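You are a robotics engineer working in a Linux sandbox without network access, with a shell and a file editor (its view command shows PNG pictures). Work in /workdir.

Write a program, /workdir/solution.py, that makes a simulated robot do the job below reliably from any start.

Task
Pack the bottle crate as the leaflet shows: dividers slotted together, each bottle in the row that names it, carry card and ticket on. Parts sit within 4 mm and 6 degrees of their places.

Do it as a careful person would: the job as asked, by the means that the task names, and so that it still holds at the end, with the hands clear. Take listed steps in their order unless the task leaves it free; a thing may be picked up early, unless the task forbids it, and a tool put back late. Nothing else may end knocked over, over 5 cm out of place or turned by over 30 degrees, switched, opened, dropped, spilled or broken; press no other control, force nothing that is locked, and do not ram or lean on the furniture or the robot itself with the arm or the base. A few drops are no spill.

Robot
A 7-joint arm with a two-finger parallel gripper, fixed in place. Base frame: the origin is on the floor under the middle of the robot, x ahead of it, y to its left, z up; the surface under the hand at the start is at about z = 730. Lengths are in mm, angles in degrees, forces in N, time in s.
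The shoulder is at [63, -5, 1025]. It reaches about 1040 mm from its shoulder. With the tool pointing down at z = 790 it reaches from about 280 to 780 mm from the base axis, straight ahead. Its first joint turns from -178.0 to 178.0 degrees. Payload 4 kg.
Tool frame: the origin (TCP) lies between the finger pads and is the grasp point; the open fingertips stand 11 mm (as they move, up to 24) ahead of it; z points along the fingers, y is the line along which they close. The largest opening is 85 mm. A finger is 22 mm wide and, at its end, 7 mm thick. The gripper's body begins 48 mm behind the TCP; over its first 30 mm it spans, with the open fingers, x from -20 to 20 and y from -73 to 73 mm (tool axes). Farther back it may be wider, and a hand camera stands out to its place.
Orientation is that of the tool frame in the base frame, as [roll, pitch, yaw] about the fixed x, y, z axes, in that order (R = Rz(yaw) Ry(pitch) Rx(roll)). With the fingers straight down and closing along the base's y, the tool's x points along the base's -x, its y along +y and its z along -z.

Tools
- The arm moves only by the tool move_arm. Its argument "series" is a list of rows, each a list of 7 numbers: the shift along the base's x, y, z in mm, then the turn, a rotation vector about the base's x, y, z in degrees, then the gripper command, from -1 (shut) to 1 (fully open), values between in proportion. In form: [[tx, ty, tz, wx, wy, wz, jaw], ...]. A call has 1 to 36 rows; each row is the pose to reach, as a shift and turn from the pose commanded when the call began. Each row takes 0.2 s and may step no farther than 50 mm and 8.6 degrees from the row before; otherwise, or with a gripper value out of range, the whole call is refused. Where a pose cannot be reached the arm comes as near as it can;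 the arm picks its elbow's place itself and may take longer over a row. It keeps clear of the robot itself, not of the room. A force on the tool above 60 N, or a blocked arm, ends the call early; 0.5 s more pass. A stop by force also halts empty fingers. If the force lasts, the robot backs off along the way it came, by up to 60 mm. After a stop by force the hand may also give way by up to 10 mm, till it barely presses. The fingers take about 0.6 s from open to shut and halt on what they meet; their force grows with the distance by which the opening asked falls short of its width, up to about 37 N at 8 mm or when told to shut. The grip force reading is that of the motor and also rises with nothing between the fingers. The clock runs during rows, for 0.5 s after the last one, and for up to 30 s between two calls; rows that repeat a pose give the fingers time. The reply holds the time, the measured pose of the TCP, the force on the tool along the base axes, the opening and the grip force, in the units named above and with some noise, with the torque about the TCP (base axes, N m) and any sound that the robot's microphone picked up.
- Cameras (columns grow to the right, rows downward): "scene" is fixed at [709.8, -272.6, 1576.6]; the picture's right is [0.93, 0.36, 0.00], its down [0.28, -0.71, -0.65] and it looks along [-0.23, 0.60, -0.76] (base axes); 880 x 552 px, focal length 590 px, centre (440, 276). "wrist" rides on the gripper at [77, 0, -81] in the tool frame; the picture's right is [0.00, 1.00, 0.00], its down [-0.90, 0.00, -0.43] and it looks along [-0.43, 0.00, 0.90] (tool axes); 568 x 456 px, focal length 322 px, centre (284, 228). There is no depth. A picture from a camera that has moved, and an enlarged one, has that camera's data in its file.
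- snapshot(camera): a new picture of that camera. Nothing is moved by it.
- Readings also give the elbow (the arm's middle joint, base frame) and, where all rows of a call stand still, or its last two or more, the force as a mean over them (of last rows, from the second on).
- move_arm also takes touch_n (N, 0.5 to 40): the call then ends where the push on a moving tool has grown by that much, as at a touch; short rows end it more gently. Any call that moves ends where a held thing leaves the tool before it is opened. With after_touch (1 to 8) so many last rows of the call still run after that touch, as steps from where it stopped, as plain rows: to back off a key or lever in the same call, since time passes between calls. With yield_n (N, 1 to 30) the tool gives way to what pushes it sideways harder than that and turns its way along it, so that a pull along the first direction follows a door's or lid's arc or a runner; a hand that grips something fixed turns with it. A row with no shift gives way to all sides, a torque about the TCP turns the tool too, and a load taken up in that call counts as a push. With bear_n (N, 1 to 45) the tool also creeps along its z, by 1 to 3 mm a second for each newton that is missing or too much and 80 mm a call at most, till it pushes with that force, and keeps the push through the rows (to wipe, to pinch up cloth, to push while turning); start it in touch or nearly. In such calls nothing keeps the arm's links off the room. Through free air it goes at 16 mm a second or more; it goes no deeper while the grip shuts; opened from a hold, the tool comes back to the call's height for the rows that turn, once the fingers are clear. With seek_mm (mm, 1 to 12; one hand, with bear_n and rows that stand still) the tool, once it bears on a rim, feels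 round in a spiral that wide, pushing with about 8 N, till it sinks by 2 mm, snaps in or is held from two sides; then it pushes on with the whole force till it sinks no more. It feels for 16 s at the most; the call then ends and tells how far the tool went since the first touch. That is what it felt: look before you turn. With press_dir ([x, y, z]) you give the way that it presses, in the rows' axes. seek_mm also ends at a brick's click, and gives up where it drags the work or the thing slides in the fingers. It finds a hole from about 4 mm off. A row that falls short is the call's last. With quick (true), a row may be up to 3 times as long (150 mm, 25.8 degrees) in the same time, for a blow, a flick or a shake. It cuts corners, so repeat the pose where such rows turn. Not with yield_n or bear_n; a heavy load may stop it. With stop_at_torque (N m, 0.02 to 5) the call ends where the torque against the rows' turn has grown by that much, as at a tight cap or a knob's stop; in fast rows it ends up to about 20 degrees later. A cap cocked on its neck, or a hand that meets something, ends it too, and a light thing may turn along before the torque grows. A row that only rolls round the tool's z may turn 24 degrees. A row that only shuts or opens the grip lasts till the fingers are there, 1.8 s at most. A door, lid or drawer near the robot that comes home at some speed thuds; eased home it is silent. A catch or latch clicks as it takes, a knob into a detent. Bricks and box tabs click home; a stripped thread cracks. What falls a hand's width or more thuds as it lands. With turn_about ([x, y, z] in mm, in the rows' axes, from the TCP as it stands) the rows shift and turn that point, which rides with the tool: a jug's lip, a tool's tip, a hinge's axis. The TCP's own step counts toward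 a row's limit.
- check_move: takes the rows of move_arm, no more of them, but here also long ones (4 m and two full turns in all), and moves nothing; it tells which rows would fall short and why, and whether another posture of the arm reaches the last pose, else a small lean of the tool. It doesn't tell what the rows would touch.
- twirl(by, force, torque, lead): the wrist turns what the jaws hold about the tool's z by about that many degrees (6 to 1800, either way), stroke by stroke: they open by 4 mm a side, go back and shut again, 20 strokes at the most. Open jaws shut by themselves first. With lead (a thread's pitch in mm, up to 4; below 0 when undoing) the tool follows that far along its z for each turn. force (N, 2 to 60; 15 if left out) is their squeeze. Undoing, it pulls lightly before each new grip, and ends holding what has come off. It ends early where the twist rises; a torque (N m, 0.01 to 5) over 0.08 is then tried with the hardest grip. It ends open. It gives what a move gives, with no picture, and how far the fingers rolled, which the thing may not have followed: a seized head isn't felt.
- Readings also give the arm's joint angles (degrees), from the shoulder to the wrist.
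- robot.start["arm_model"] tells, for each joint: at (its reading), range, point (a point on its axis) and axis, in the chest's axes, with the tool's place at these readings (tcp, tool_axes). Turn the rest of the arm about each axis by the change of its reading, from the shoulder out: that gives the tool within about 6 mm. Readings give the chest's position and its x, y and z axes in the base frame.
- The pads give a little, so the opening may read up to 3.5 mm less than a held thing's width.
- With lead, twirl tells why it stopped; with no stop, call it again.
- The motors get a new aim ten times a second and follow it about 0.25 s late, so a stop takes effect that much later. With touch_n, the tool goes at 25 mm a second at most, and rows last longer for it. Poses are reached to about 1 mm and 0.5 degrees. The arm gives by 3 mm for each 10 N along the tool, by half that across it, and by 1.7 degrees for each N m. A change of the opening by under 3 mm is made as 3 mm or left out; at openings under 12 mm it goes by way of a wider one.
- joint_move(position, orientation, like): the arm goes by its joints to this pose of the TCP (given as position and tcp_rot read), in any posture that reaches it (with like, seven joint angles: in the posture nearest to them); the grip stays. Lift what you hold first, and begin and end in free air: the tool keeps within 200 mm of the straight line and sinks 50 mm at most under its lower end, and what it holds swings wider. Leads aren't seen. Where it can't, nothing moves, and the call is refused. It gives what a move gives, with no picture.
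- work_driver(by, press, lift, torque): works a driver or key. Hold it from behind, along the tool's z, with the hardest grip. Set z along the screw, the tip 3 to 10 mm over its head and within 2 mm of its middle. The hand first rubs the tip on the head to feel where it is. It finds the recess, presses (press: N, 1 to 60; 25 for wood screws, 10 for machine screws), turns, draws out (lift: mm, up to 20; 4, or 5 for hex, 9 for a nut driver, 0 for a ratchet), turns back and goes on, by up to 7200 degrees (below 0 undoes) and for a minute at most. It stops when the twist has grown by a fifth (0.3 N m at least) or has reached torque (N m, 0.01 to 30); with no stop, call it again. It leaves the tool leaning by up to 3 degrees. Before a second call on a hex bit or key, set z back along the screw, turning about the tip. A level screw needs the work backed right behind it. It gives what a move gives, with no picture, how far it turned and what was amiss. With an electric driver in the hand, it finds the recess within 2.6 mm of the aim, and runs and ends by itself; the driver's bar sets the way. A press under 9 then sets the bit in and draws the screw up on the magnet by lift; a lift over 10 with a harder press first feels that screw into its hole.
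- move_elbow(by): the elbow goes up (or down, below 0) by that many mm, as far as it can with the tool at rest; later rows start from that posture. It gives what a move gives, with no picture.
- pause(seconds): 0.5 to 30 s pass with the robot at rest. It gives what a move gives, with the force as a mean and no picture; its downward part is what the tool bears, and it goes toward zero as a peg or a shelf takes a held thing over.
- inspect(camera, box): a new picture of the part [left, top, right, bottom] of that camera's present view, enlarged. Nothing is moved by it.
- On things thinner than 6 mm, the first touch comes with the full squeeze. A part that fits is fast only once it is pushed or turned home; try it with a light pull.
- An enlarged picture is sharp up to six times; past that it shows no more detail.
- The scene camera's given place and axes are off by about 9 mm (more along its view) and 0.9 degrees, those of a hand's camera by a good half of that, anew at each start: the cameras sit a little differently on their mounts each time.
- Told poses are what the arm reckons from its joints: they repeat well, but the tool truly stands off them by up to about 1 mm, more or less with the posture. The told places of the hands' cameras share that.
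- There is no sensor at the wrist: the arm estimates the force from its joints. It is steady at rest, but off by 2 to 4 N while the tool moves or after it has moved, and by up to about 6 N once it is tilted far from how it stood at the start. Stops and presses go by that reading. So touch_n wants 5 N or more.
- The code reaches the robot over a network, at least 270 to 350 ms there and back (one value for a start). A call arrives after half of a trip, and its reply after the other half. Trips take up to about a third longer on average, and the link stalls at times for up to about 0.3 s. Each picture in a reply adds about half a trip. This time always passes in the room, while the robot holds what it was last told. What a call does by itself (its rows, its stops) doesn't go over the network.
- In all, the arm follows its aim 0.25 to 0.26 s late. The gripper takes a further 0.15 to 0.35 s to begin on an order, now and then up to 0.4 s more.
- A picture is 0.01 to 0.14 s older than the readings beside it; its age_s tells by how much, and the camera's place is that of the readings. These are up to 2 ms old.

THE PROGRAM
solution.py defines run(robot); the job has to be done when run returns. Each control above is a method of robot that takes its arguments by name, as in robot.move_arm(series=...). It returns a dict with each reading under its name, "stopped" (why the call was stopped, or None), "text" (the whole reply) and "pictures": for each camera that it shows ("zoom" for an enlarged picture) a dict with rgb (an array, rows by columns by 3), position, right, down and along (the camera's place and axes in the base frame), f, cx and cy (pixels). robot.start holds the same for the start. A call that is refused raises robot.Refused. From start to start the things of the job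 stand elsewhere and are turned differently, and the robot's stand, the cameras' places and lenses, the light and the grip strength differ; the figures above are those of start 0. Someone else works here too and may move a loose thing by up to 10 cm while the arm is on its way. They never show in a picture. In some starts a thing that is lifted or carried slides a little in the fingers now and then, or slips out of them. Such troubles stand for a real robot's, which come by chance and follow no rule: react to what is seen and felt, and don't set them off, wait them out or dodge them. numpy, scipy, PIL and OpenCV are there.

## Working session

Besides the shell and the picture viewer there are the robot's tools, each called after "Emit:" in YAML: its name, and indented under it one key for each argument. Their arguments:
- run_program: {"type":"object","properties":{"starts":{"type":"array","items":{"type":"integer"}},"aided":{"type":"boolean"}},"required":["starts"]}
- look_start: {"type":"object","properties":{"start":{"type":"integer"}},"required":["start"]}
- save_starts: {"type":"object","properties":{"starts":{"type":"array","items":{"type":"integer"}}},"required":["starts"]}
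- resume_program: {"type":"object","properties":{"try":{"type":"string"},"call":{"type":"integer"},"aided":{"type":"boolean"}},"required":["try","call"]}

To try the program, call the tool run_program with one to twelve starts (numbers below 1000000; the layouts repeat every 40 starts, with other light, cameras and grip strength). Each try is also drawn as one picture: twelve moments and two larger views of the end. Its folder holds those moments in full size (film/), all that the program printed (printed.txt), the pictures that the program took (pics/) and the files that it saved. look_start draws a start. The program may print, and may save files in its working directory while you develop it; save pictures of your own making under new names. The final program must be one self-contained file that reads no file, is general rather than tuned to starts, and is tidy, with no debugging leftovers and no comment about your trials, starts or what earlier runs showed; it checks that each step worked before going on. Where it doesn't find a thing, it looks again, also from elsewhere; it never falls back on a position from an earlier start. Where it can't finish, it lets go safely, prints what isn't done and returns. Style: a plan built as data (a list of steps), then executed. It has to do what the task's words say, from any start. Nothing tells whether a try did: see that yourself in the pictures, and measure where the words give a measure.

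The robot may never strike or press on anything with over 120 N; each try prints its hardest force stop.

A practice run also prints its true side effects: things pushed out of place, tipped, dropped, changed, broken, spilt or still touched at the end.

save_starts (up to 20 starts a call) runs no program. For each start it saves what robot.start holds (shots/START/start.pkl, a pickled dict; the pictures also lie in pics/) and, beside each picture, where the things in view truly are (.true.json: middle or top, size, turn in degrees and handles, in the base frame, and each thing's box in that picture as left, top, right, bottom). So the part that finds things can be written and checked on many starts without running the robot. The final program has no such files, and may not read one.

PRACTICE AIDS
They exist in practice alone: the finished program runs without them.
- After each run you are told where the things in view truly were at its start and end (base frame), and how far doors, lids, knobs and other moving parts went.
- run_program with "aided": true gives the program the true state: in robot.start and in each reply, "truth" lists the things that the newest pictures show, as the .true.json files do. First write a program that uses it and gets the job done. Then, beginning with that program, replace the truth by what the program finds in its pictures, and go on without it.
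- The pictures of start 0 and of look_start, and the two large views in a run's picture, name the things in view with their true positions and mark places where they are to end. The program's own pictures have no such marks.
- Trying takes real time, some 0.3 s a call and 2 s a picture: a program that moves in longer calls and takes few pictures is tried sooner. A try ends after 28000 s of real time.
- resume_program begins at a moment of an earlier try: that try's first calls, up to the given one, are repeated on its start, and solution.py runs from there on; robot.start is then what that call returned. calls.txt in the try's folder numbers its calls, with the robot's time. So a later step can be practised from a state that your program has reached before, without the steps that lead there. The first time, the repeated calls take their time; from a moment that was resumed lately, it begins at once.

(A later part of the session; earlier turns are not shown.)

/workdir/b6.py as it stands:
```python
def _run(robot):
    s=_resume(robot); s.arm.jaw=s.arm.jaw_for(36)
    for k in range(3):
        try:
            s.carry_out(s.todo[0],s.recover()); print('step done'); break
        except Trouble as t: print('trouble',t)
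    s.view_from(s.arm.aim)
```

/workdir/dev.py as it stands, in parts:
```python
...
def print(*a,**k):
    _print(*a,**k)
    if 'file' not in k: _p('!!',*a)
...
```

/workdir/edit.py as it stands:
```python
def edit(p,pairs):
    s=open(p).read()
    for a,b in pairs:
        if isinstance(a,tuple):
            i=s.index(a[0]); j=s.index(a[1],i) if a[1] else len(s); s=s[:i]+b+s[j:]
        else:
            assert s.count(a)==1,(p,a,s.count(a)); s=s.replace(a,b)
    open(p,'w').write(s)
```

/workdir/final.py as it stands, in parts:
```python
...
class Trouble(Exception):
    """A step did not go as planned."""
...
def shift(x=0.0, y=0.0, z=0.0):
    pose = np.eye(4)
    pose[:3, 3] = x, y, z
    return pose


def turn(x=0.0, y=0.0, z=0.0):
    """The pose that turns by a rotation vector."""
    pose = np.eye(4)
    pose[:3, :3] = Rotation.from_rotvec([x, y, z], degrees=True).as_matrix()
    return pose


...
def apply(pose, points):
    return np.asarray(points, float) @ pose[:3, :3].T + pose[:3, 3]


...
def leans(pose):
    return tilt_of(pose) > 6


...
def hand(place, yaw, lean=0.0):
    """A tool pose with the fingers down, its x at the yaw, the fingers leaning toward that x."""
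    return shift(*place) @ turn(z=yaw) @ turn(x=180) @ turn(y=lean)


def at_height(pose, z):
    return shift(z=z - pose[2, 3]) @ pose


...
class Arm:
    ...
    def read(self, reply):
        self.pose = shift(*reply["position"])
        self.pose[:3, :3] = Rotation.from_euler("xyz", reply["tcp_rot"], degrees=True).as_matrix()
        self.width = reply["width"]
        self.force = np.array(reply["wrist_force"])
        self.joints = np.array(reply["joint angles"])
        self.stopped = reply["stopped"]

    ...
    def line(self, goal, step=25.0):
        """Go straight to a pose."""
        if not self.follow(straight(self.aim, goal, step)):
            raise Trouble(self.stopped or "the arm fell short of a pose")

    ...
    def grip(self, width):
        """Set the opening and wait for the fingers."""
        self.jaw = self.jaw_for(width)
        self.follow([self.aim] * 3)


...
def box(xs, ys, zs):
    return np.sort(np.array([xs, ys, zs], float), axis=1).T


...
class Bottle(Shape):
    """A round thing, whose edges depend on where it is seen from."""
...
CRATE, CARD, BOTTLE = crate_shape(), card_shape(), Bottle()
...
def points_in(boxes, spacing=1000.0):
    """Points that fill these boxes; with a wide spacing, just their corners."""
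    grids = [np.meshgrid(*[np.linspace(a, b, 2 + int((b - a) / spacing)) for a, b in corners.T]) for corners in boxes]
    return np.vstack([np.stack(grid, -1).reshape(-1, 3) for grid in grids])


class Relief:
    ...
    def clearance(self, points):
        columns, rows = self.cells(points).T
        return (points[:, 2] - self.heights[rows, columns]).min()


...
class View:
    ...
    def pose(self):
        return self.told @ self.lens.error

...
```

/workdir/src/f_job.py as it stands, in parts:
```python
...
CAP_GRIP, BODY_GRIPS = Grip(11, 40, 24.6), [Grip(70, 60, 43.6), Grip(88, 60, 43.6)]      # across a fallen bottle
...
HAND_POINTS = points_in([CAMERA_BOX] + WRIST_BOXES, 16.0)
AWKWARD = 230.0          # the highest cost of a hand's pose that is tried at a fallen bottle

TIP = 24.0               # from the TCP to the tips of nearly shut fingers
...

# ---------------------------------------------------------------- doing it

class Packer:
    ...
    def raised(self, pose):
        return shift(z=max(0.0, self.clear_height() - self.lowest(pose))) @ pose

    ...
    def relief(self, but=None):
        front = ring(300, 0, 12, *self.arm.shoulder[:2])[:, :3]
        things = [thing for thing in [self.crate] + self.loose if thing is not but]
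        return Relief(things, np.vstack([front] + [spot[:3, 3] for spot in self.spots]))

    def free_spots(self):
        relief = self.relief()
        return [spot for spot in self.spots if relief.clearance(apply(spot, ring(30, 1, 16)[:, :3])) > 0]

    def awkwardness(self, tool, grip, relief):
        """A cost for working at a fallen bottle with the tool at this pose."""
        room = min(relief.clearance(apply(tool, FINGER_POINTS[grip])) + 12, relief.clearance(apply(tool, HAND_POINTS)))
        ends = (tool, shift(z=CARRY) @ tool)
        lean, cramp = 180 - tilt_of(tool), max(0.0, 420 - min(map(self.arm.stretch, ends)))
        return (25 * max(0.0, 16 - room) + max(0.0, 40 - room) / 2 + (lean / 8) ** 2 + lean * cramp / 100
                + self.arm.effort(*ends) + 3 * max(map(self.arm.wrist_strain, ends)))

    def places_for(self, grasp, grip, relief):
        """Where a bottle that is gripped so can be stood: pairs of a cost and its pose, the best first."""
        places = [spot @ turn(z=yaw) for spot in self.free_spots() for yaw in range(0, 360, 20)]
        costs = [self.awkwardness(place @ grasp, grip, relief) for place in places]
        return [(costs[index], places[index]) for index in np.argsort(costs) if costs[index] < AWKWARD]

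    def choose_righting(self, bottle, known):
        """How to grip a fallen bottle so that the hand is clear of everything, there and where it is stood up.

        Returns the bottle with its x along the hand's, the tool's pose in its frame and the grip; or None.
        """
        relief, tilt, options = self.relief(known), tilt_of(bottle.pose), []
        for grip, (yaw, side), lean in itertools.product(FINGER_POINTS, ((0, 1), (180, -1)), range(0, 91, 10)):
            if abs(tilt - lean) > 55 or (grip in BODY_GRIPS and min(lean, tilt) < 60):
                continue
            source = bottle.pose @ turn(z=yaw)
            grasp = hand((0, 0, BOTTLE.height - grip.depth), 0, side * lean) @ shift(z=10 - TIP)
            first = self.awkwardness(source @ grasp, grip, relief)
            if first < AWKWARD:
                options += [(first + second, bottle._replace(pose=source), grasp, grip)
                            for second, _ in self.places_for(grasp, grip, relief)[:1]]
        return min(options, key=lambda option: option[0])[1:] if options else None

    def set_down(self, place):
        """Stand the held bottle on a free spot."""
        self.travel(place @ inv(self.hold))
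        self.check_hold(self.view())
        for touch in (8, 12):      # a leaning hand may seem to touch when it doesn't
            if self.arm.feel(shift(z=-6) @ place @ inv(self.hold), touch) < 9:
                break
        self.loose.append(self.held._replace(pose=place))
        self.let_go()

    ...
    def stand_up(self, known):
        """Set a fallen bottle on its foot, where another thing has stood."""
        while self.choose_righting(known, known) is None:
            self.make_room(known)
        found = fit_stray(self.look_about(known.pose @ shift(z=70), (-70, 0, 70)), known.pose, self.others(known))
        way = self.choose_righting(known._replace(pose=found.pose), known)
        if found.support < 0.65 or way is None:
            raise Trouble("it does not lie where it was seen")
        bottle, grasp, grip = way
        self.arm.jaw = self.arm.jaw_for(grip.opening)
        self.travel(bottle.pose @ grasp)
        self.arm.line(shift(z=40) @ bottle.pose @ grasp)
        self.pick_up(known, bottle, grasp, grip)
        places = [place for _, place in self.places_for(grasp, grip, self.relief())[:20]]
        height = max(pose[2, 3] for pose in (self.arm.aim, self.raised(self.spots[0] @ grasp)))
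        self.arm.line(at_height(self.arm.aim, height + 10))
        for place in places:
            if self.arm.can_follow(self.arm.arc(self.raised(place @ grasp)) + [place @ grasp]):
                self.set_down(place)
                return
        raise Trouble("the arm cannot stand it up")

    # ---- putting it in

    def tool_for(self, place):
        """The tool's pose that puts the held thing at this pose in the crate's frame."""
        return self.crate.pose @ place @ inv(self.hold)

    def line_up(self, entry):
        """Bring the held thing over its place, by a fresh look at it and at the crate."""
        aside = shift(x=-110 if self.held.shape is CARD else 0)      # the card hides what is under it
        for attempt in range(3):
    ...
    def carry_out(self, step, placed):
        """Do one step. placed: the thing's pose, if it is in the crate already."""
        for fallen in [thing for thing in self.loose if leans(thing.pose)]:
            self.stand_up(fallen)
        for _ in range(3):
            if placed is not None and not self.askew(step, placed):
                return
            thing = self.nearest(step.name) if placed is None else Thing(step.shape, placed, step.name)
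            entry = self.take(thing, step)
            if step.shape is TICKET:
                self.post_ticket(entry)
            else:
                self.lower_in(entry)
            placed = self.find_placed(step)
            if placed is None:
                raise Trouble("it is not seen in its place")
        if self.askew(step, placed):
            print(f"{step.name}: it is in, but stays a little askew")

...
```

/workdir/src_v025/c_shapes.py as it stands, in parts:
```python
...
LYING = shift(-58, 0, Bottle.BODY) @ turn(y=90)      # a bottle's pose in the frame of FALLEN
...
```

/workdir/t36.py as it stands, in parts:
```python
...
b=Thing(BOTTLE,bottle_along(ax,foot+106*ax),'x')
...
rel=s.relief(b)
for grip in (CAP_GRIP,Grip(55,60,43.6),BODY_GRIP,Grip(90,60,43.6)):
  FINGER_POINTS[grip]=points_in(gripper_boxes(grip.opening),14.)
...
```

```bash
cd /workdir && cut -c1-200 runs/031_start51/log.txt | grep -v 'tints\|check_crate' | head -30
```

```text
[25 450s]    shown_in_place bottle sup 0.31 e 0.19 n 186 d [-5.3 -4.8  0. ] [ 0.  0. -0.] 
[38 478s] stock crate(343,511) rose (541,359) rose (489,185) rose (485,302) date (662,239) date (605,182) vineg(545,242) vineg(718,295) date (658,355) carry(188,764) ticke(128,543) vineg(367,525)[z802
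[38 478s] vinegar lean 15 strain 0 joints [-92.  34. -73.  71.  18.  92.  72.]
[41 502s]    take bottle sup 0.76 e 0.63 n 82 d [-0.1 -1.  -0. ] [-0. -0. -0.] truth[ 0.7 -0.8 -0.4] yaw -31.9 tilt 0
[43 504s]    take bottle sup 0.74 e 0.57 n 82 d [0.1 0.1 0. ] [-0. -0. -0.] truth[ 0.6 -0.9 -0.4] yaw -31.9 tilt 0
[44 507s]    feel short -0.3 [1.3 0.8 0.7] 39.9
[47 512s]    picked [ 33.  41. -50.  72.  34.  66. -12.] 24.3
[49 515s]    check_hold bottle sup 0.80 e 0.59 n 74 d [-0.4 -0.9  0.4] [ 0. -0.  0.] truth[-0.3  1.3 -0.8] yaw -32.5 tilt 1
[49 515s]    check_hold bottle sup 0.85 e 0.78 n 75 d [ 0.6 -0.8 -0.5] [ 0.  -0.8 -0. ] truth[-1.3  1.2  0. ] yaw -32.5 tilt 1
[51 524s]    feel short 2.6 [ 0.  -1.7  4.4] 24.3
[53 528s]    let go [ 32.  63. -64.  58.  41.  76.  54.]
[54 528s]    shown_in_place bottle sup 0.86 e 0.82 n 77 d [0.4 0.5 0. ] [ 0.  0. -0.] truth[ 1.3 -0.1  0. ] yaw -32.4 tilt 0
[54 528s] !! step done
[56 530s] end cpu 30 lowest elbow 1201.9
```

```bash
cd /workdir && python - <<'E'
from edit import edit
edit('src/f_job.py',[
(('    def places_for(','    def choose_righting('),'''    def places_for(self, grasp, grip, relief):
        """Where a bottle that is gripped so can be stood, or else laid with room round its cap.

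        Returns pairs of a cost and the bottle's pose, the best first.
        """
        places = [spot @ turn(z=yaw) for spot in self.free_spots() for yaw in range(0, 360, 20)]
        if grip in BODY_GRIPS:
            lying = [place @ LYING for place in places if relief.clearance(apply(place @ LYING, LYING_ROOM)) > 0]
            places += [place @ turn(z=yaw) for place in lying for yaw in (0, 180)]
        costs = [self.awkwardness(place @ grasp, grip, relief) + 150 * leans(place) for place in places]
        return [(costs[index], places[index]) for index in np.argsort(costs) if costs[index] < AWKWARD]

'''),
('''AWKWARD = 230.0''','''LYING = shift(-58, 0, Bottle.BODY) @ turn(y=90)      # a bottle that lies across a spot, and the room that it needs
LYING_ROOM = points_in([box((15, 15), (-32, 32), (-8, 80)), box((15, 15), (-55, 55), (80, 150))], 10.0)
AWKWARD = 230.0'''),
('''        """Stand the held bottle on a free spot."""''','''        """Put the held bottle on a free spot."""'''),
('''        """Set a fallen bottle on its foot, where another thing has stood."""''','''        """Set a fallen bottle on its foot, where another thing has stood; or lay it where that is easier."""'''),
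('''        height = max(pose[2, 3] for pose in (self.arm.aim, self.raised(self.spots[0] @ grasp)))
        self.arm.line(at_height(self.arm.aim, height + 10))
''','''        height = max(pose[2, 3] for pose in [self.arm.aim] + [self.raised(place @ grasp) for place in places])
        self.arm.line(at_height(self.arm.aim, height + 10))
'''),
('''        for fallen in [thing for thing in self.loose if leans(thing.pose)]:
            self.stand_up(fallen)
''','''        self.stand_all_up()
'''),
('''    # ---- putting it in
''','''    def stand_all_up(self):
        for _ in range(5):
            fallen = [thing for thing in self.loose if leans(thing.pose)]
            if not fallen:
                return
            self.stand_up(fallen[0])
        raise Trouble("a bottle could not be stood up")

    # ---- putting it in
'''),
])
E
python res.py b6.py 025_start58:12; python t34.py 2>&1 | cut -c1-200
```

```text
1680 solution.py
[58]
025_start45 [328.0, 318.0, 754.0] 98 [(array([327., 317., 755.]), 98)] 13
     None 0.1
025_start59 [640.0, 274.0, 792.0] 36 [(array([641., 273., 791.]), 37)] 12
     (30, Grip(depth=11, opening=40, width=24.6), 'tool tilt', 7, [(14, array([-13.  , 600.33]), -160), (14, array([564., 378.]), 20)]) 0.6
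025_start51 [369.0, 525.0, 860.0] 0 [(array([368., 525., 861.]), 1)] 14
025_start52 [474.0, 328.0, 848.0] 40 [(array([473., 329., 849.]), 39)] 15
     (20, Grip(depth=11, opening=40, width=24.6), 'tool tilt', 19, [(6, array([ 65., 514.]), -160), (6, array([633., 308.]), 0)]) 0.7
025_start55 [425.0, 63.0, 849.0] 39 [(array([425.,  63., 849.]), 39)] 17
     (20, Grip(depth=11, opening=40, width=24.6), 'tool tilt', 19, [(6, array([ 485., -314.]), 0), (6, array([ 485., -314.]), 40)]) 0.5
025_start56 [333.0, 328.0, 820.0] 100 [(array([333., 329., 820.]), 100)] 17
     (70, Grip(depth=11, opening=40, width=24.6), 'tool tilt', 30, [(80, array([-41.  , 547.67]), -20), (103, array([-41.  , 547.67]), -120)]) 0.5
025_start58 [477.0, 377.0, 825.0] 85 [(array([477., 378., 826.]), 82)] 16
     (90, Grip(depth=88, opening=60, width=43.6), 'tool tilt', 8, [(155, array([687.57, 129.72]), 40)]) 0.7
025_start42 [345.0, 427.0, 847.0] 30 [(array([345., 426., 848.]), 31)] 15
     (20, Grip(depth=11, opening=40, width=24.6), 'tool tilt', 11, [(6, array([597., 272.]), -100), (6, array([597., 272.]), 180)]) 0.6
025_start42 [461.0, 511.0, 752.0] 90 [(array([460., 510., 752.]), 91)] 14
     None 0.1
025_start51 [265.0, 472.0, 810.0] 104 [(array([265., 473., 810.]), 105), (array([329., 528., 795.]), 2)] 17
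     (80, Grip(depth=11, opening=40, width=24.6), 'tool tilt', 25, [(117, array([428., 245.]), 140), (155, array([ 19.33, 633.  ]), -120)]) 0.6
```

Emit:
resume_program:
  try: "025_start58"
  call: 248
  aided: true

```text
start 58: the program ran to its end; ended at 1367 s after 355 calls; force stops 0; side effects: none; picture: runs/032_start58/film.png
truly, at the start (base frame, mm): bottle crate middle [448.0, 399.0, 780.0], turned -54.0 degrees; short divider middle [78.0, 535.0, 767.0], turned -43.0 degrees; short divider middle [101.0, 560.0, 767.0], turned -43.0 degrees; short divider middle [124.0, 585.0, 767.0], turned -43.0 degrees; long divider middle [180.0, 579.0, 767.0], turned -43.0 degrees; long divider middle [204.0, 604.0, 767.0], turned -43.0 degrees; carry card middle [276.0, 681.0, 765.0], turned -43.0 degrees; round ticket middle [203.0, 464.0, 756.0], turned -43.0 degrees; small olive oil bottle middle [672.0, 227.0, 792.0], turned -146.0 degrees; small olive oil bottle middle [619.0, 53.0, 792.0], turned 29.0 degrees; small olive oil bottle middle [668.0, 343.0, 792.0], turned -72.0 degrees; small vinegar bottle middle [615.0, 170.0, 792.0], turned 103.0 degrees; small vinegar bottle middle [498.0, 173.0, 792.0], turned -45.0 degrees; small vinegar bottle middle [788.0, 223.0, 792.0], turned 2.0 degrees; small date syrup bottle middle [675.0, 110.0, 792.0], turned 140.0 degrees; small date syrup bottle middle [732.0, 166.0, 792.0], turned -109.0 degrees
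truly, at the end (base frame, mm): bottle crate middle [448.0, 400.0, 780.0], turned -54.0 degrees; short divider middle [452.0, 402.0, 769.0], turned -145.0 degrees; short divider middle [423.0, 443.0, 769.0], turned -145.0 degrees; short divider middle [480.0, 361.0, 769.0], turned -145.0 degrees; long divider middle [472.0, 416.0, 769.0], turned -55.0 degrees; long divider middle [431.0, 387.0, 769.0], turned -55.0 degrees; carry card middle [276.0, 681.0, 765.0], turned -43.0 degrees; round ticket middle [203.0, 464.0, 756.0], turned -43.0 degrees; small olive oil bottle middle [408.0, 463.0, 794.0], turned -50.0 degrees; small olive oil bottle middle [367.0, 434.0, 794.0], turned 23.0 degrees; small vinegar bottle middle [438.0, 422.0, 794.0], turned -162.0 degrees; small vinegar bottle middle [478.0, 451.0, 794.0], turned 51.0 degrees; small vinegar bottle middle [396.0, 394.0, 794.0], turned 97.0 degrees; small date syrup bottle middle [506.0, 411.0, 794.0], turned -112.0 degrees; small date syrup bottle middle [735.0, 167.0, 756.0], turned -50.0 degrees; small date syrup bottle middle [500.0, 175.0, 792.0], turned -35.0 degrees
trouble a bottle could not be stood up
trouble a bottle could not be stood up
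trouble the arm fell short of a pose
```

```bash
cd /workdir && cut -c1-200 runs/032_start58/log.txt | grep -v 'tints\|check_crate' | head -40
```

```text
[25 590s]    shown_in_place bottle sup 0.43 e 0.54 n 176 d [-0.9 -0.6  0. ] [0. 0. 0.] truth[11.2  6.7 59. ] yaw 46.5 tilt 85
[38 620s] stock crate(451,402) rose (555,231) rose (559,114) rose (612,288) date (728,284) carry(276,681) ticke(204,465) date (494,323)[z818 tilt 84]
[38 620s] righting [477.1 378.6 824.1] 84 (90, 43.6)
[44 649s]    stand_up bottle sup 0.84 e 0.98 n 278 d [-0.8  0.5 -0.9] [ 0.2 -0.1 -0. ] 
[44 649s]    stand_up bottle sup 0.89 e 0.96 n 280 d [ 0.6 -0.2  1.4] [-0.  -3.3  0. ] 
[44 649s] righting [477.  378.7 827.7] 81 (90, 43.6)
[47 656s]    feel short 0.2 [ 0.7 -0.9  0.1] 60.0
[50 662s]    picked [  3.  56. -70.  78.  46.  73.  37.] 43.2
[52 663s]    can follow True [709.8 148.4 769.9] 40 669
[54 667s]    check_hold bottle sup 0.72 e 0.71 n 86 d [ 0.4 -0.2  0.3] [-0. -0. -0.] 
[54 667s]    check_hold bottle sup 0.80 e 0.97 n 87 d [-1.3 -0.1 -0.5] [-0.   2.8 -0. ] 
[55 674s]    stop: stopped in row 16: the force on the tool changed by as much as was asked; the commanded po [ 0.5  0.  -0.6] 43.2
[55 674s]    feel short 8.9 [ 0.5  0.  -0.6] 43.2
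[57 678s]    let go [ -1.  64. -51.  40.  44.  88.  11.]
[57 678s] righting [732.  167.  755.9] 90 None
[57 678s] date syrup lean 15 strain 0 joints [ -1.  64. -51.  40.  44.  88.  11.]
[59 681s]    take bottle sup 1.00 e 1.00 n 82 d [ 0.4 -0.7  0. ] [0. 0. 0.] 
[61 683s]    take bottle sup 0.98 e 0.93 n 82 d [-0.1 -0.1  0. ] [0. 0. 0.] 
[62 686s]    feel short -0.6 [0.  0.4 0.5] 40.4
[65 693s]    picked [ 16.  56. -40.  35.  42.  83. -38.] 24.4
[67 695s]    check_hold bottle sup 0.98 e 0.93 n 81 d [-0.1 -0.3 -0.1] [-0. -0.  0.] 
[67 695s]    check_hold bottle sup 0.98 e 0.93 n 81 d [-0.  -0.3 -0.2] [ 0. -0. -0.] 
[68 703s]    stop: stopped in row 16: the force on the tool changed by as much as was asked; the commanded po [ 0.5 -0.6 -1.7] 24.4
[68 703s]    feel short 5.7 [ 0.5 -0.6 -1.7] 24.4
[70 706s]    let go [ -5.  30. -44. 109.  44.  43. -64.]
[70 706s] righting [732.  167.  755.9] 90 (90, 43.6)
[76 718s]    stand_up bottle sup 0.90 e 0.97 n 281 d [ 0.4 -0.3 -0.8] [-0.2 -0.1 -0. ] 
[76 718s]    stand_up bottle sup 0.90 e 0.97 n 281 d [ 0. -0.  0.] [-0. -0. -0.] 
[76 718s] righting [731.5 166.4 755.6] 90 (90, 43.6)
[79 727s]    feel short 0.2 [ 0.  -0.6  1.1] 60.0
[82 733s]    picked [  0.  63. -48.  38.  42.  89.  13.] 43.2
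[84 735s]    can follow True [709.8 148.4 769.9] 40 669
[86 736s]    check_hold bottle sup 0.85 e 0.97 n 86 d [-0.4 -0.2  0.1] [-0.  0. -0.] 
[86 736s]    check_hold bottle sup 0.76 e 0.97 n 87 d [ 0.3 -0.3  0.6] [-0.  -1.2  0. ] 
[87 744s]    feel short 5.3 [-1.5 -1.2  4.8] 43.2
[89 749s]    let go [  1.  63. -47.  39.  41.  88.  12.]
[89 749s] righting [732.  167.  755.9] 90 (90, 43.6)
[95 762s]    stand_up bottle sup 0.92 e 0.98 n 284 d [ 0.4 -1.2  0.9] [-0.2 -0.3  0. ] 
[95 762s]    stand_up bottle sup 0.93 e 0.98 n 282 d [0.1 0.  0. ] [-0. -0. -0.] 
[95 762s] righting [733.4 166.8 755.9] 90 (90, 43.6)
```

```bash
cd /workdir && python - <<'E'
from edit import edit
edit('src/f_job.py',[
(('    def places_for(','    def choose_righting('),'''    def places_for(self, grasp, grip, relief):
        """Where a bottle that is gripped so can be stood, or else laid so that its cap is easy to get at.

        Returns pairs of a cost and the bottle's pose, the best first.
        """
        options = []
        for spot, yaw in itertools.product(self.free_spots(), range(0, 360, 20)):
            upright = spot @ turn(z=yaw)
            options.append((self.awkwardness(upright @ grasp, grip, relief), upright))
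            lying = upright @ LYING
            if grip in BODY_GRIPS and relief.clearance(apply(lying, LYING_ROOM)) > 0:
                later = 130 + self.awkwardness(lying @ grasp_across(CAP_GRIP, 50), CAP_GRIP, relief)
                options += [(later + self.awkwardness(place @ grasp, grip, relief), place)
                            for place in (lying, lying @ turn(z=180))]
        return sorted((option for option in options if option[0] < AWKWARD), key=lambda option: option[0])

'''),
('''LYING_ROOM = points_in([box((15, 15), (-32, 32), (-8, 80)), box((15, 15), (-55, 55), (80, 150))], 10.0)
''','''LYING_ROOM = points_in([box((15, 15), (-30, 30), (-8, 125))], 10.0)
'''),
('''            source = bottle.pose @ turn(z=yaw)
            grasp = hand((0, 0, BOTTLE.height - grip.depth), 0, side * lean) @ shift(z=10 - TIP)
''','''            source, grasp = bottle.pose @ turn(z=yaw), grasp_across(grip, side * lean)
'''),
('''# ---------------------------------------------------------------- doing it
''','''def grasp_across(grip, lean):
    """The tool's pose in a fallen bottle's frame."""
    return hand((0, 0, BOTTLE.height - grip.depth), 0, lean) @ shift(z=10 - TIP)


# ---------------------------------------------------------------- doing it
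'''),
])
E
python res.py b6.py 025_start58:12; grep -A3 'fell short' runs/032_start58/log.txt | head -3 | cut -c1-200; grep -B3 'fell short' runs/032_start58/log.txt | head -5 | cut -c1-450
```

```text
1688 solution.py
[58]
[352 1364s] !! trouble the arm fell short of a pose
[355 1366s] end cpu 94 lowest elbow 1161.9
[349 1358s]    stop: stopped in row 16: the force on the tool changed by as much as was asked; the commanded po [ 0.3 -0.3 -0.3] 42.8
[349 1358s]    feel short 9.0 [ 0.3 -0.3 -0.3] 42.8
[350 1359s]    feel short 8.0 [-1.6 -1.   8.7] 42.8
[352 1364s] !! trouble the arm fell short of a pose
```

Emit:
resume_program:
  try: "025_start58"
  call: 248
  aided: true

```text
start 58: the program ran to its end; ended at 812 s after 112 calls; force stops 0; side effects: none; picture: runs/033_start58/film.png
truly, at the start (base frame, mm): bottle crate middle [448.0, 399.0, 780.0], turned -54.0 degrees; short divider middle [78.0, 535.0, 767.0], turned -43.0 degrees; short divider middle [101.0, 560.0, 767.0], turned -43.0 degrees; short divider middle [124.0, 585.0, 767.0], turned -43.0 degrees; long divider middle [180.0, 579.0, 767.0], turned -43.0 degrees; long divider middle [204.0, 604.0, 767.0], turned -43.0 degrees; carry card middle [276.0, 681.0, 765.0], turned -43.0 degrees; round ticket middle [203.0, 464.0, 756.0], turned -43.0 degrees; small olive oil bottle middle [672.0, 227.0, 792.0], turned -146.0 degrees; small olive oil bottle middle [619.0, 53.0, 792.0], turned 29.0 degrees; small olive oil bottle middle [668.0, 343.0, 792.0], turned -72.0 degrees; small vinegar bottle middle [615.0, 170.0, 792.0], turned 103.0 degrees; small vinegar bottle middle [498.0, 173.0, 792.0], turned -45.0 degrees; small vinegar bottle middle [788.0, 223.0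, 792.0], turned 2.0 degrees; small date syrup bottle middle [675.0, 110.0, 792.0], turned 140.0 degrees; small date syrup bottle middle [732.0, 166.0, 792.0], turned -109.0 degrees
truly, at the end (base frame, mm): bottle crate middle [448.0, 400.0, 780.0], turned -54.0 degrees; short divider middle [452.0, 402.0, 769.0], turned -145.0 degrees; short divider middle [423.0, 443.0, 769.0], turned -145.0 degrees; short divider middle [480.0, 361.0, 769.0], turned -145.0 degrees; long divider middle [472.0, 416.0, 769.0], turned -55.0 degrees; long divider middle [431.0, 387.0, 769.0], turned -55.0 degrees; carry card middle [276.0, 681.0, 765.0], turned -43.0 degrees; round ticket middle [203.0, 464.0, 756.0], turned -43.0 degrees; small olive oil bottle middle [408.0, 463.0, 794.0], turned -50.0 degrees; small olive oil bottle middle [449.0, 492.0, 794.0], turned 140.0 degrees; small olive oil bottle middle [367.0, 434.0, 794.0], turned 23.0 degrees; small vinegar bottle middle [438.0, 422.0, 794.0], turned -162.0 degrees; small vinegar bottle middle [478.0, 451.0, 794.0], turned 51.0 degrees; small vinegar bottle middle [396.0, 394.0, 794.0], turned 97.0 degrees; small date syrup bottle middle [506.0, 411.0, 794.0], turned -112.0 degrees; small date syrup bottle middle [477.0, 377.0, 825.0], turned -8.0 degrees
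trouble there is no room to stand it up
trouble there is no room to stand it up
trouble there is no room to stand it up
```

```bash
cd /workdir && cut -c1-170 runs/033_start58/log.txt | grep -v 'tints\|check_crate\|check_hold' | head -30
```

```text
[25 590s]    shown_in_place bottle sup 0.41 e 0.50 n 175 d [-1.1 -0.6  0. ] [0. 0. 0.] truth[11.4  6.7 59. ] yaw 46.5 tilt 85
[38 619s] stock crate(452,402) rose (555,231) rose (612,288) rose (559,114) date (728,284) carry(276,681) ticke(204,465) date (494,323)[z819 tilt 85]
[38 619s] righting [477.3 378.4 824.2] 85 None
[38 619s] !! trouble there is no room to stand it up
[61 677s]    shown_in_place bottle sup 0.42 e 0.37 n 170 d [-2.3 -0.6  0. ] [ 0.  0. -0.] truth[12.5  6.8 59. ] yaw 46.5 tilt 85
[74 706s] stock crate(452,402) rose (555,231) rose (612,287) rose (559,114) date (728,284) carry(276,681) ticke(204,465) date (494,323)[z821 tilt 85]
[74 706s] righting [477.2 377.8 825.6] 85 None
[74 706s] !! trouble there is no room to stand it up
[97 764s]    shown_in_place bottle sup 0.40 e 0.47 n 175 d [-1.4 -0.7  0. ] [ 0.  0. -0.] truth[11.7  7.  59. ] yaw 46.5 tilt 85
[110 793s] stock crate(451,402) rose (555,231) rose (612,287) rose (559,114) date (728,284) carry(276,681) ticke(204,465) date (494,323)[z819 tilt 84]
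[110 793s] righting [477.  378.2 825.2] 84 None
[110 793s] !! trouble there is no room to stand it up
[112 811s] end cpu 90 lowest elbow 1302.1
```

```bash
cd /workdir && python - <<'E'
s=open('t36.py').read(); s=s[:s.index('for grip in')]
s+='''
for grip in BODY_GRIPS:
  for (yaw,side),lean in itertools.product(((0,1),(180,-1)),(60,70,80,90)):
    grasp=grasp_across(grip,side*lean); tool=b.pose@turn(z=yaw)@grasp
    P=s.places_for(grasp,grip,rel)
    print(grip.depth,side*lean,round(s.awkwardness(tool,grip,rel)),P and (round(P[0][0]),leans(P[0][1])))
for spot in s.free_spots():
    out=[]
    for yaw in range(0,360,20):
        l=spot@turn(z=yaw)@LYING
        if rel.clearance(apply(l,LYING_ROOM))>0:
            t=l@grasp_across(CAP_GRIP,50); t2=l@turn(z=180)@grasp_across(CAP_GRIP,-50)
            out.append((yaw,round(s.awkwardness(t,CAP_GRIP,rel)),round(s.awkwardness(t2,CAP_GRIP,rel))))
    print(spot[:2,3],sorted(out,key=lambda o:min(o[1:]))[:4])
'''
open('t37.py','w').write(s)
E
python t37.py
```

```text
70 60 742 (66, np.False_)
70 70 344 (200, np.False_)
70 80 129 []
70 90 39 []
70 -60 742 []
70 -70 344 []
70 -80 129 []
70 -90 39 []
88 60 547 (95, np.False_)
88 70 15 (205, np.False_)
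88 80 7 []
88 90 6 []
88 -60 140 []
88 -70 11 []
88 -80 7 []
88 -90 6 []
[668. 344.] []
[499. 174.] [(180, 344, 256), (0, 2423, 2423)]
[615. 171.] [(0, 2202, 1566), (180, 2299, 2297)]
[676. 110.] [(240, 2201, 725), (40, 2027, 1707), (200, 2164, 2030), (60, 4313, 2124)]
[619.  54.] [(220, 139, 83), (60, 620, 532), (40, 1102, 1003), (200, 1129, 1089)]
[732. 167.] [(220, 1848, 153), (240, 1532, 725), (200, 3437, 1044), (260, 3990, 2327)]
[672. 227.] [(180, 2212, 2212), (0, 4232, 4232)]
[789. 224.] []
[101. 560.] []
```

```bash
cd /workdir && python - <<'E'
from edit import edit
edit('src/f_job.py',[
('''                later = 130 + self.awkwardness(lying @ grasp_across(CAP_GRIP, 50), CAP_GRIP, relief)
                options += [(later + self.awkwardness(place @ grasp, grip, relief), place)
                            for place in (lying, lying @ turn(z=180))]
''','''                ways = {1: lying, -1: lying @ turn(z=180)}
                later = min(self.awkwardness(way @ grasp_across(CAP_GRIP, 50 * side), CAP_GRIP, relief)
                            for side, way in ways.items())
                options += [(120 + later + self.awkwardness(way @ grasp, grip, relief), way) for way in ways.values()]
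'''),
])
E
python res.py b6.py 025_start58:12
```

```text
1689 solution.py
[58]
```

Emit:
resume_program:
  try: "025_start58"
  call: 248
  aided: true

```text
start 58: the program ran to its end; ended at 815 s after 112 calls; force stops 0; side effects: none; picture: runs/034_start58/film.png
truly, at the start (base frame, mm): bottle crate middle [448.0, 399.0, 780.0], turned -54.0 degrees; short divider middle [78.0, 535.0, 767.0], turned -43.0 degrees; short divider middle [101.0, 560.0, 767.0], turned -43.0 degrees; short divider middle [124.0, 585.0, 767.0], turned -43.0 degrees; long divider middle [180.0, 579.0, 767.0], turned -43.0 degrees; long divider middle [204.0, 604.0, 767.0], turned -43.0 degrees; carry card middle [276.0, 681.0, 765.0], turned -43.0 degrees; round ticket middle [203.0, 464.0, 756.0], turned -43.0 degrees; small olive oil bottle middle [672.0, 227.0, 792.0], turned -146.0 degrees; small olive oil bottle middle [619.0, 53.0, 792.0], turned 29.0 degrees; small olive oil bottle middle [668.0, 343.0, 792.0], turned -72.0 degrees; small vinegar bottle middle [615.0, 170.0, 792.0], turned 103.0 degrees; small vinegar bottle middle [498.0, 173.0, 792.0], turned -45.0 degrees; small vinegar bottle middle [788.0, 223.0, 792.0], turned 2.0 degrees; small date syrup bottle middle [675.0, 110.0, 792.0], turned 140.0 degrees; small date syrup bottle middle [732.0, 166.0, 792.0], turned -109.0 degrees
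truly, at the end (base frame, mm): bottle crate middle [448.0, 400.0, 780.0], turned -54.0 degrees; short divider middle [452.0, 402.0, 769.0], turned -145.0 degrees; short divider middle [423.0, 443.0, 769.0], turned -145.0 degrees; short divider middle [480.0, 361.0, 769.0], turned -145.0 degrees; long divider middle [472.0, 416.0, 769.0], turned -55.0 degrees; long divider middle [431.0, 387.0, 769.0], turned -55.0 degrees; carry card middle [276.0, 681.0, 765.0], turned -43.0 degrees; round ticket middle [203.0, 464.0, 756.0], turned -43.0 degrees; small olive oil bottle middle [408.0, 463.0, 794.0], turned -50.0 degrees; small olive oil bottle middle [449.0, 492.0, 794.0], turned 140.0 degrees; small olive oil bottle middle [367.0, 434.0, 794.0], turned 23.0 degrees; small vinegar bottle middle [438.0, 422.0, 794.0], turned -162.0 degrees; small vinegar bottle middle [478.0, 451.0, 794.0], turned 51.0 degrees; small vinegar bottle middle [396.0, 394.0, 794.0], turned 97.0 degrees; small date syrup bottle middle [506.0, 411.0, 794.0], turned -112.0 degrees; small date syrup bottle middle [477.0, 377.0, 825.0], turned -8.0 degrees
trouble there is no room to stand it up
trouble there is no room to stand it up
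trouble there is no room to stand it up
```

```bash
cd /workdir && cut -c1-170 runs/034_start58/log.txt | grep -v 'tints\|check_crate\|check_hold' | head -36
```

```text
[25 592s]    shown_in_place bottle sup 0.44 e 0.53 n 171 d [-2.2 -0.6  0. ] [ 0.  0. -0.] truth[12.5  6.7 59. ] yaw 46.5 tilt 85
[38 620s] stock crate(452,402) rose (555,231) rose (612,287) rose (559,114) date (728,284) carry(276,681) ticke(204,465) date (494,323)[z821 tilt 85]
[38 620s] righting [477.1 377.9 825.3] 85 None
[38 620s] !! trouble there is no room to stand it up
[61 679s]    shown_in_place bottle sup 0.39 e 0.39 n 171 d [-1.9 -0.8  0. ] [ 0.  0. -0.] truth[12.2  7.2 59. ] yaw 46.5 tilt 85
[74 708s] stock crate(451,402) rose (555,230) rose (559,114) rose (612,287) date (728,284) carry(276,681) ticke(204,465) date (494,323)[z821 tilt 85]
[74 708s] righting [477.1 377.8 825.8] 85 None
[74 708s] !! trouble there is no room to stand it up
[97 767s]    shown_in_place bottle sup 0.42 e 0.33 n 170 d [3.2 5.1 0. ] [0. 0. 0.] truth[ 7.1  1.1 59. ] yaw 46.4 tilt 85
[110 796s] stock crate(451,402) rose (555,231) rose (559,114) rose (612,287) date (728,284) carry(276,681) ticke(203,465) date (494,323)[z821 tilt 85]
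[110 796s] righting [477.2 377.8 825.4] 85 None
[110 796s] !! trouble there is no room to stand it up
[112 814s] end cpu 92 lowest elbow 1304.1
```

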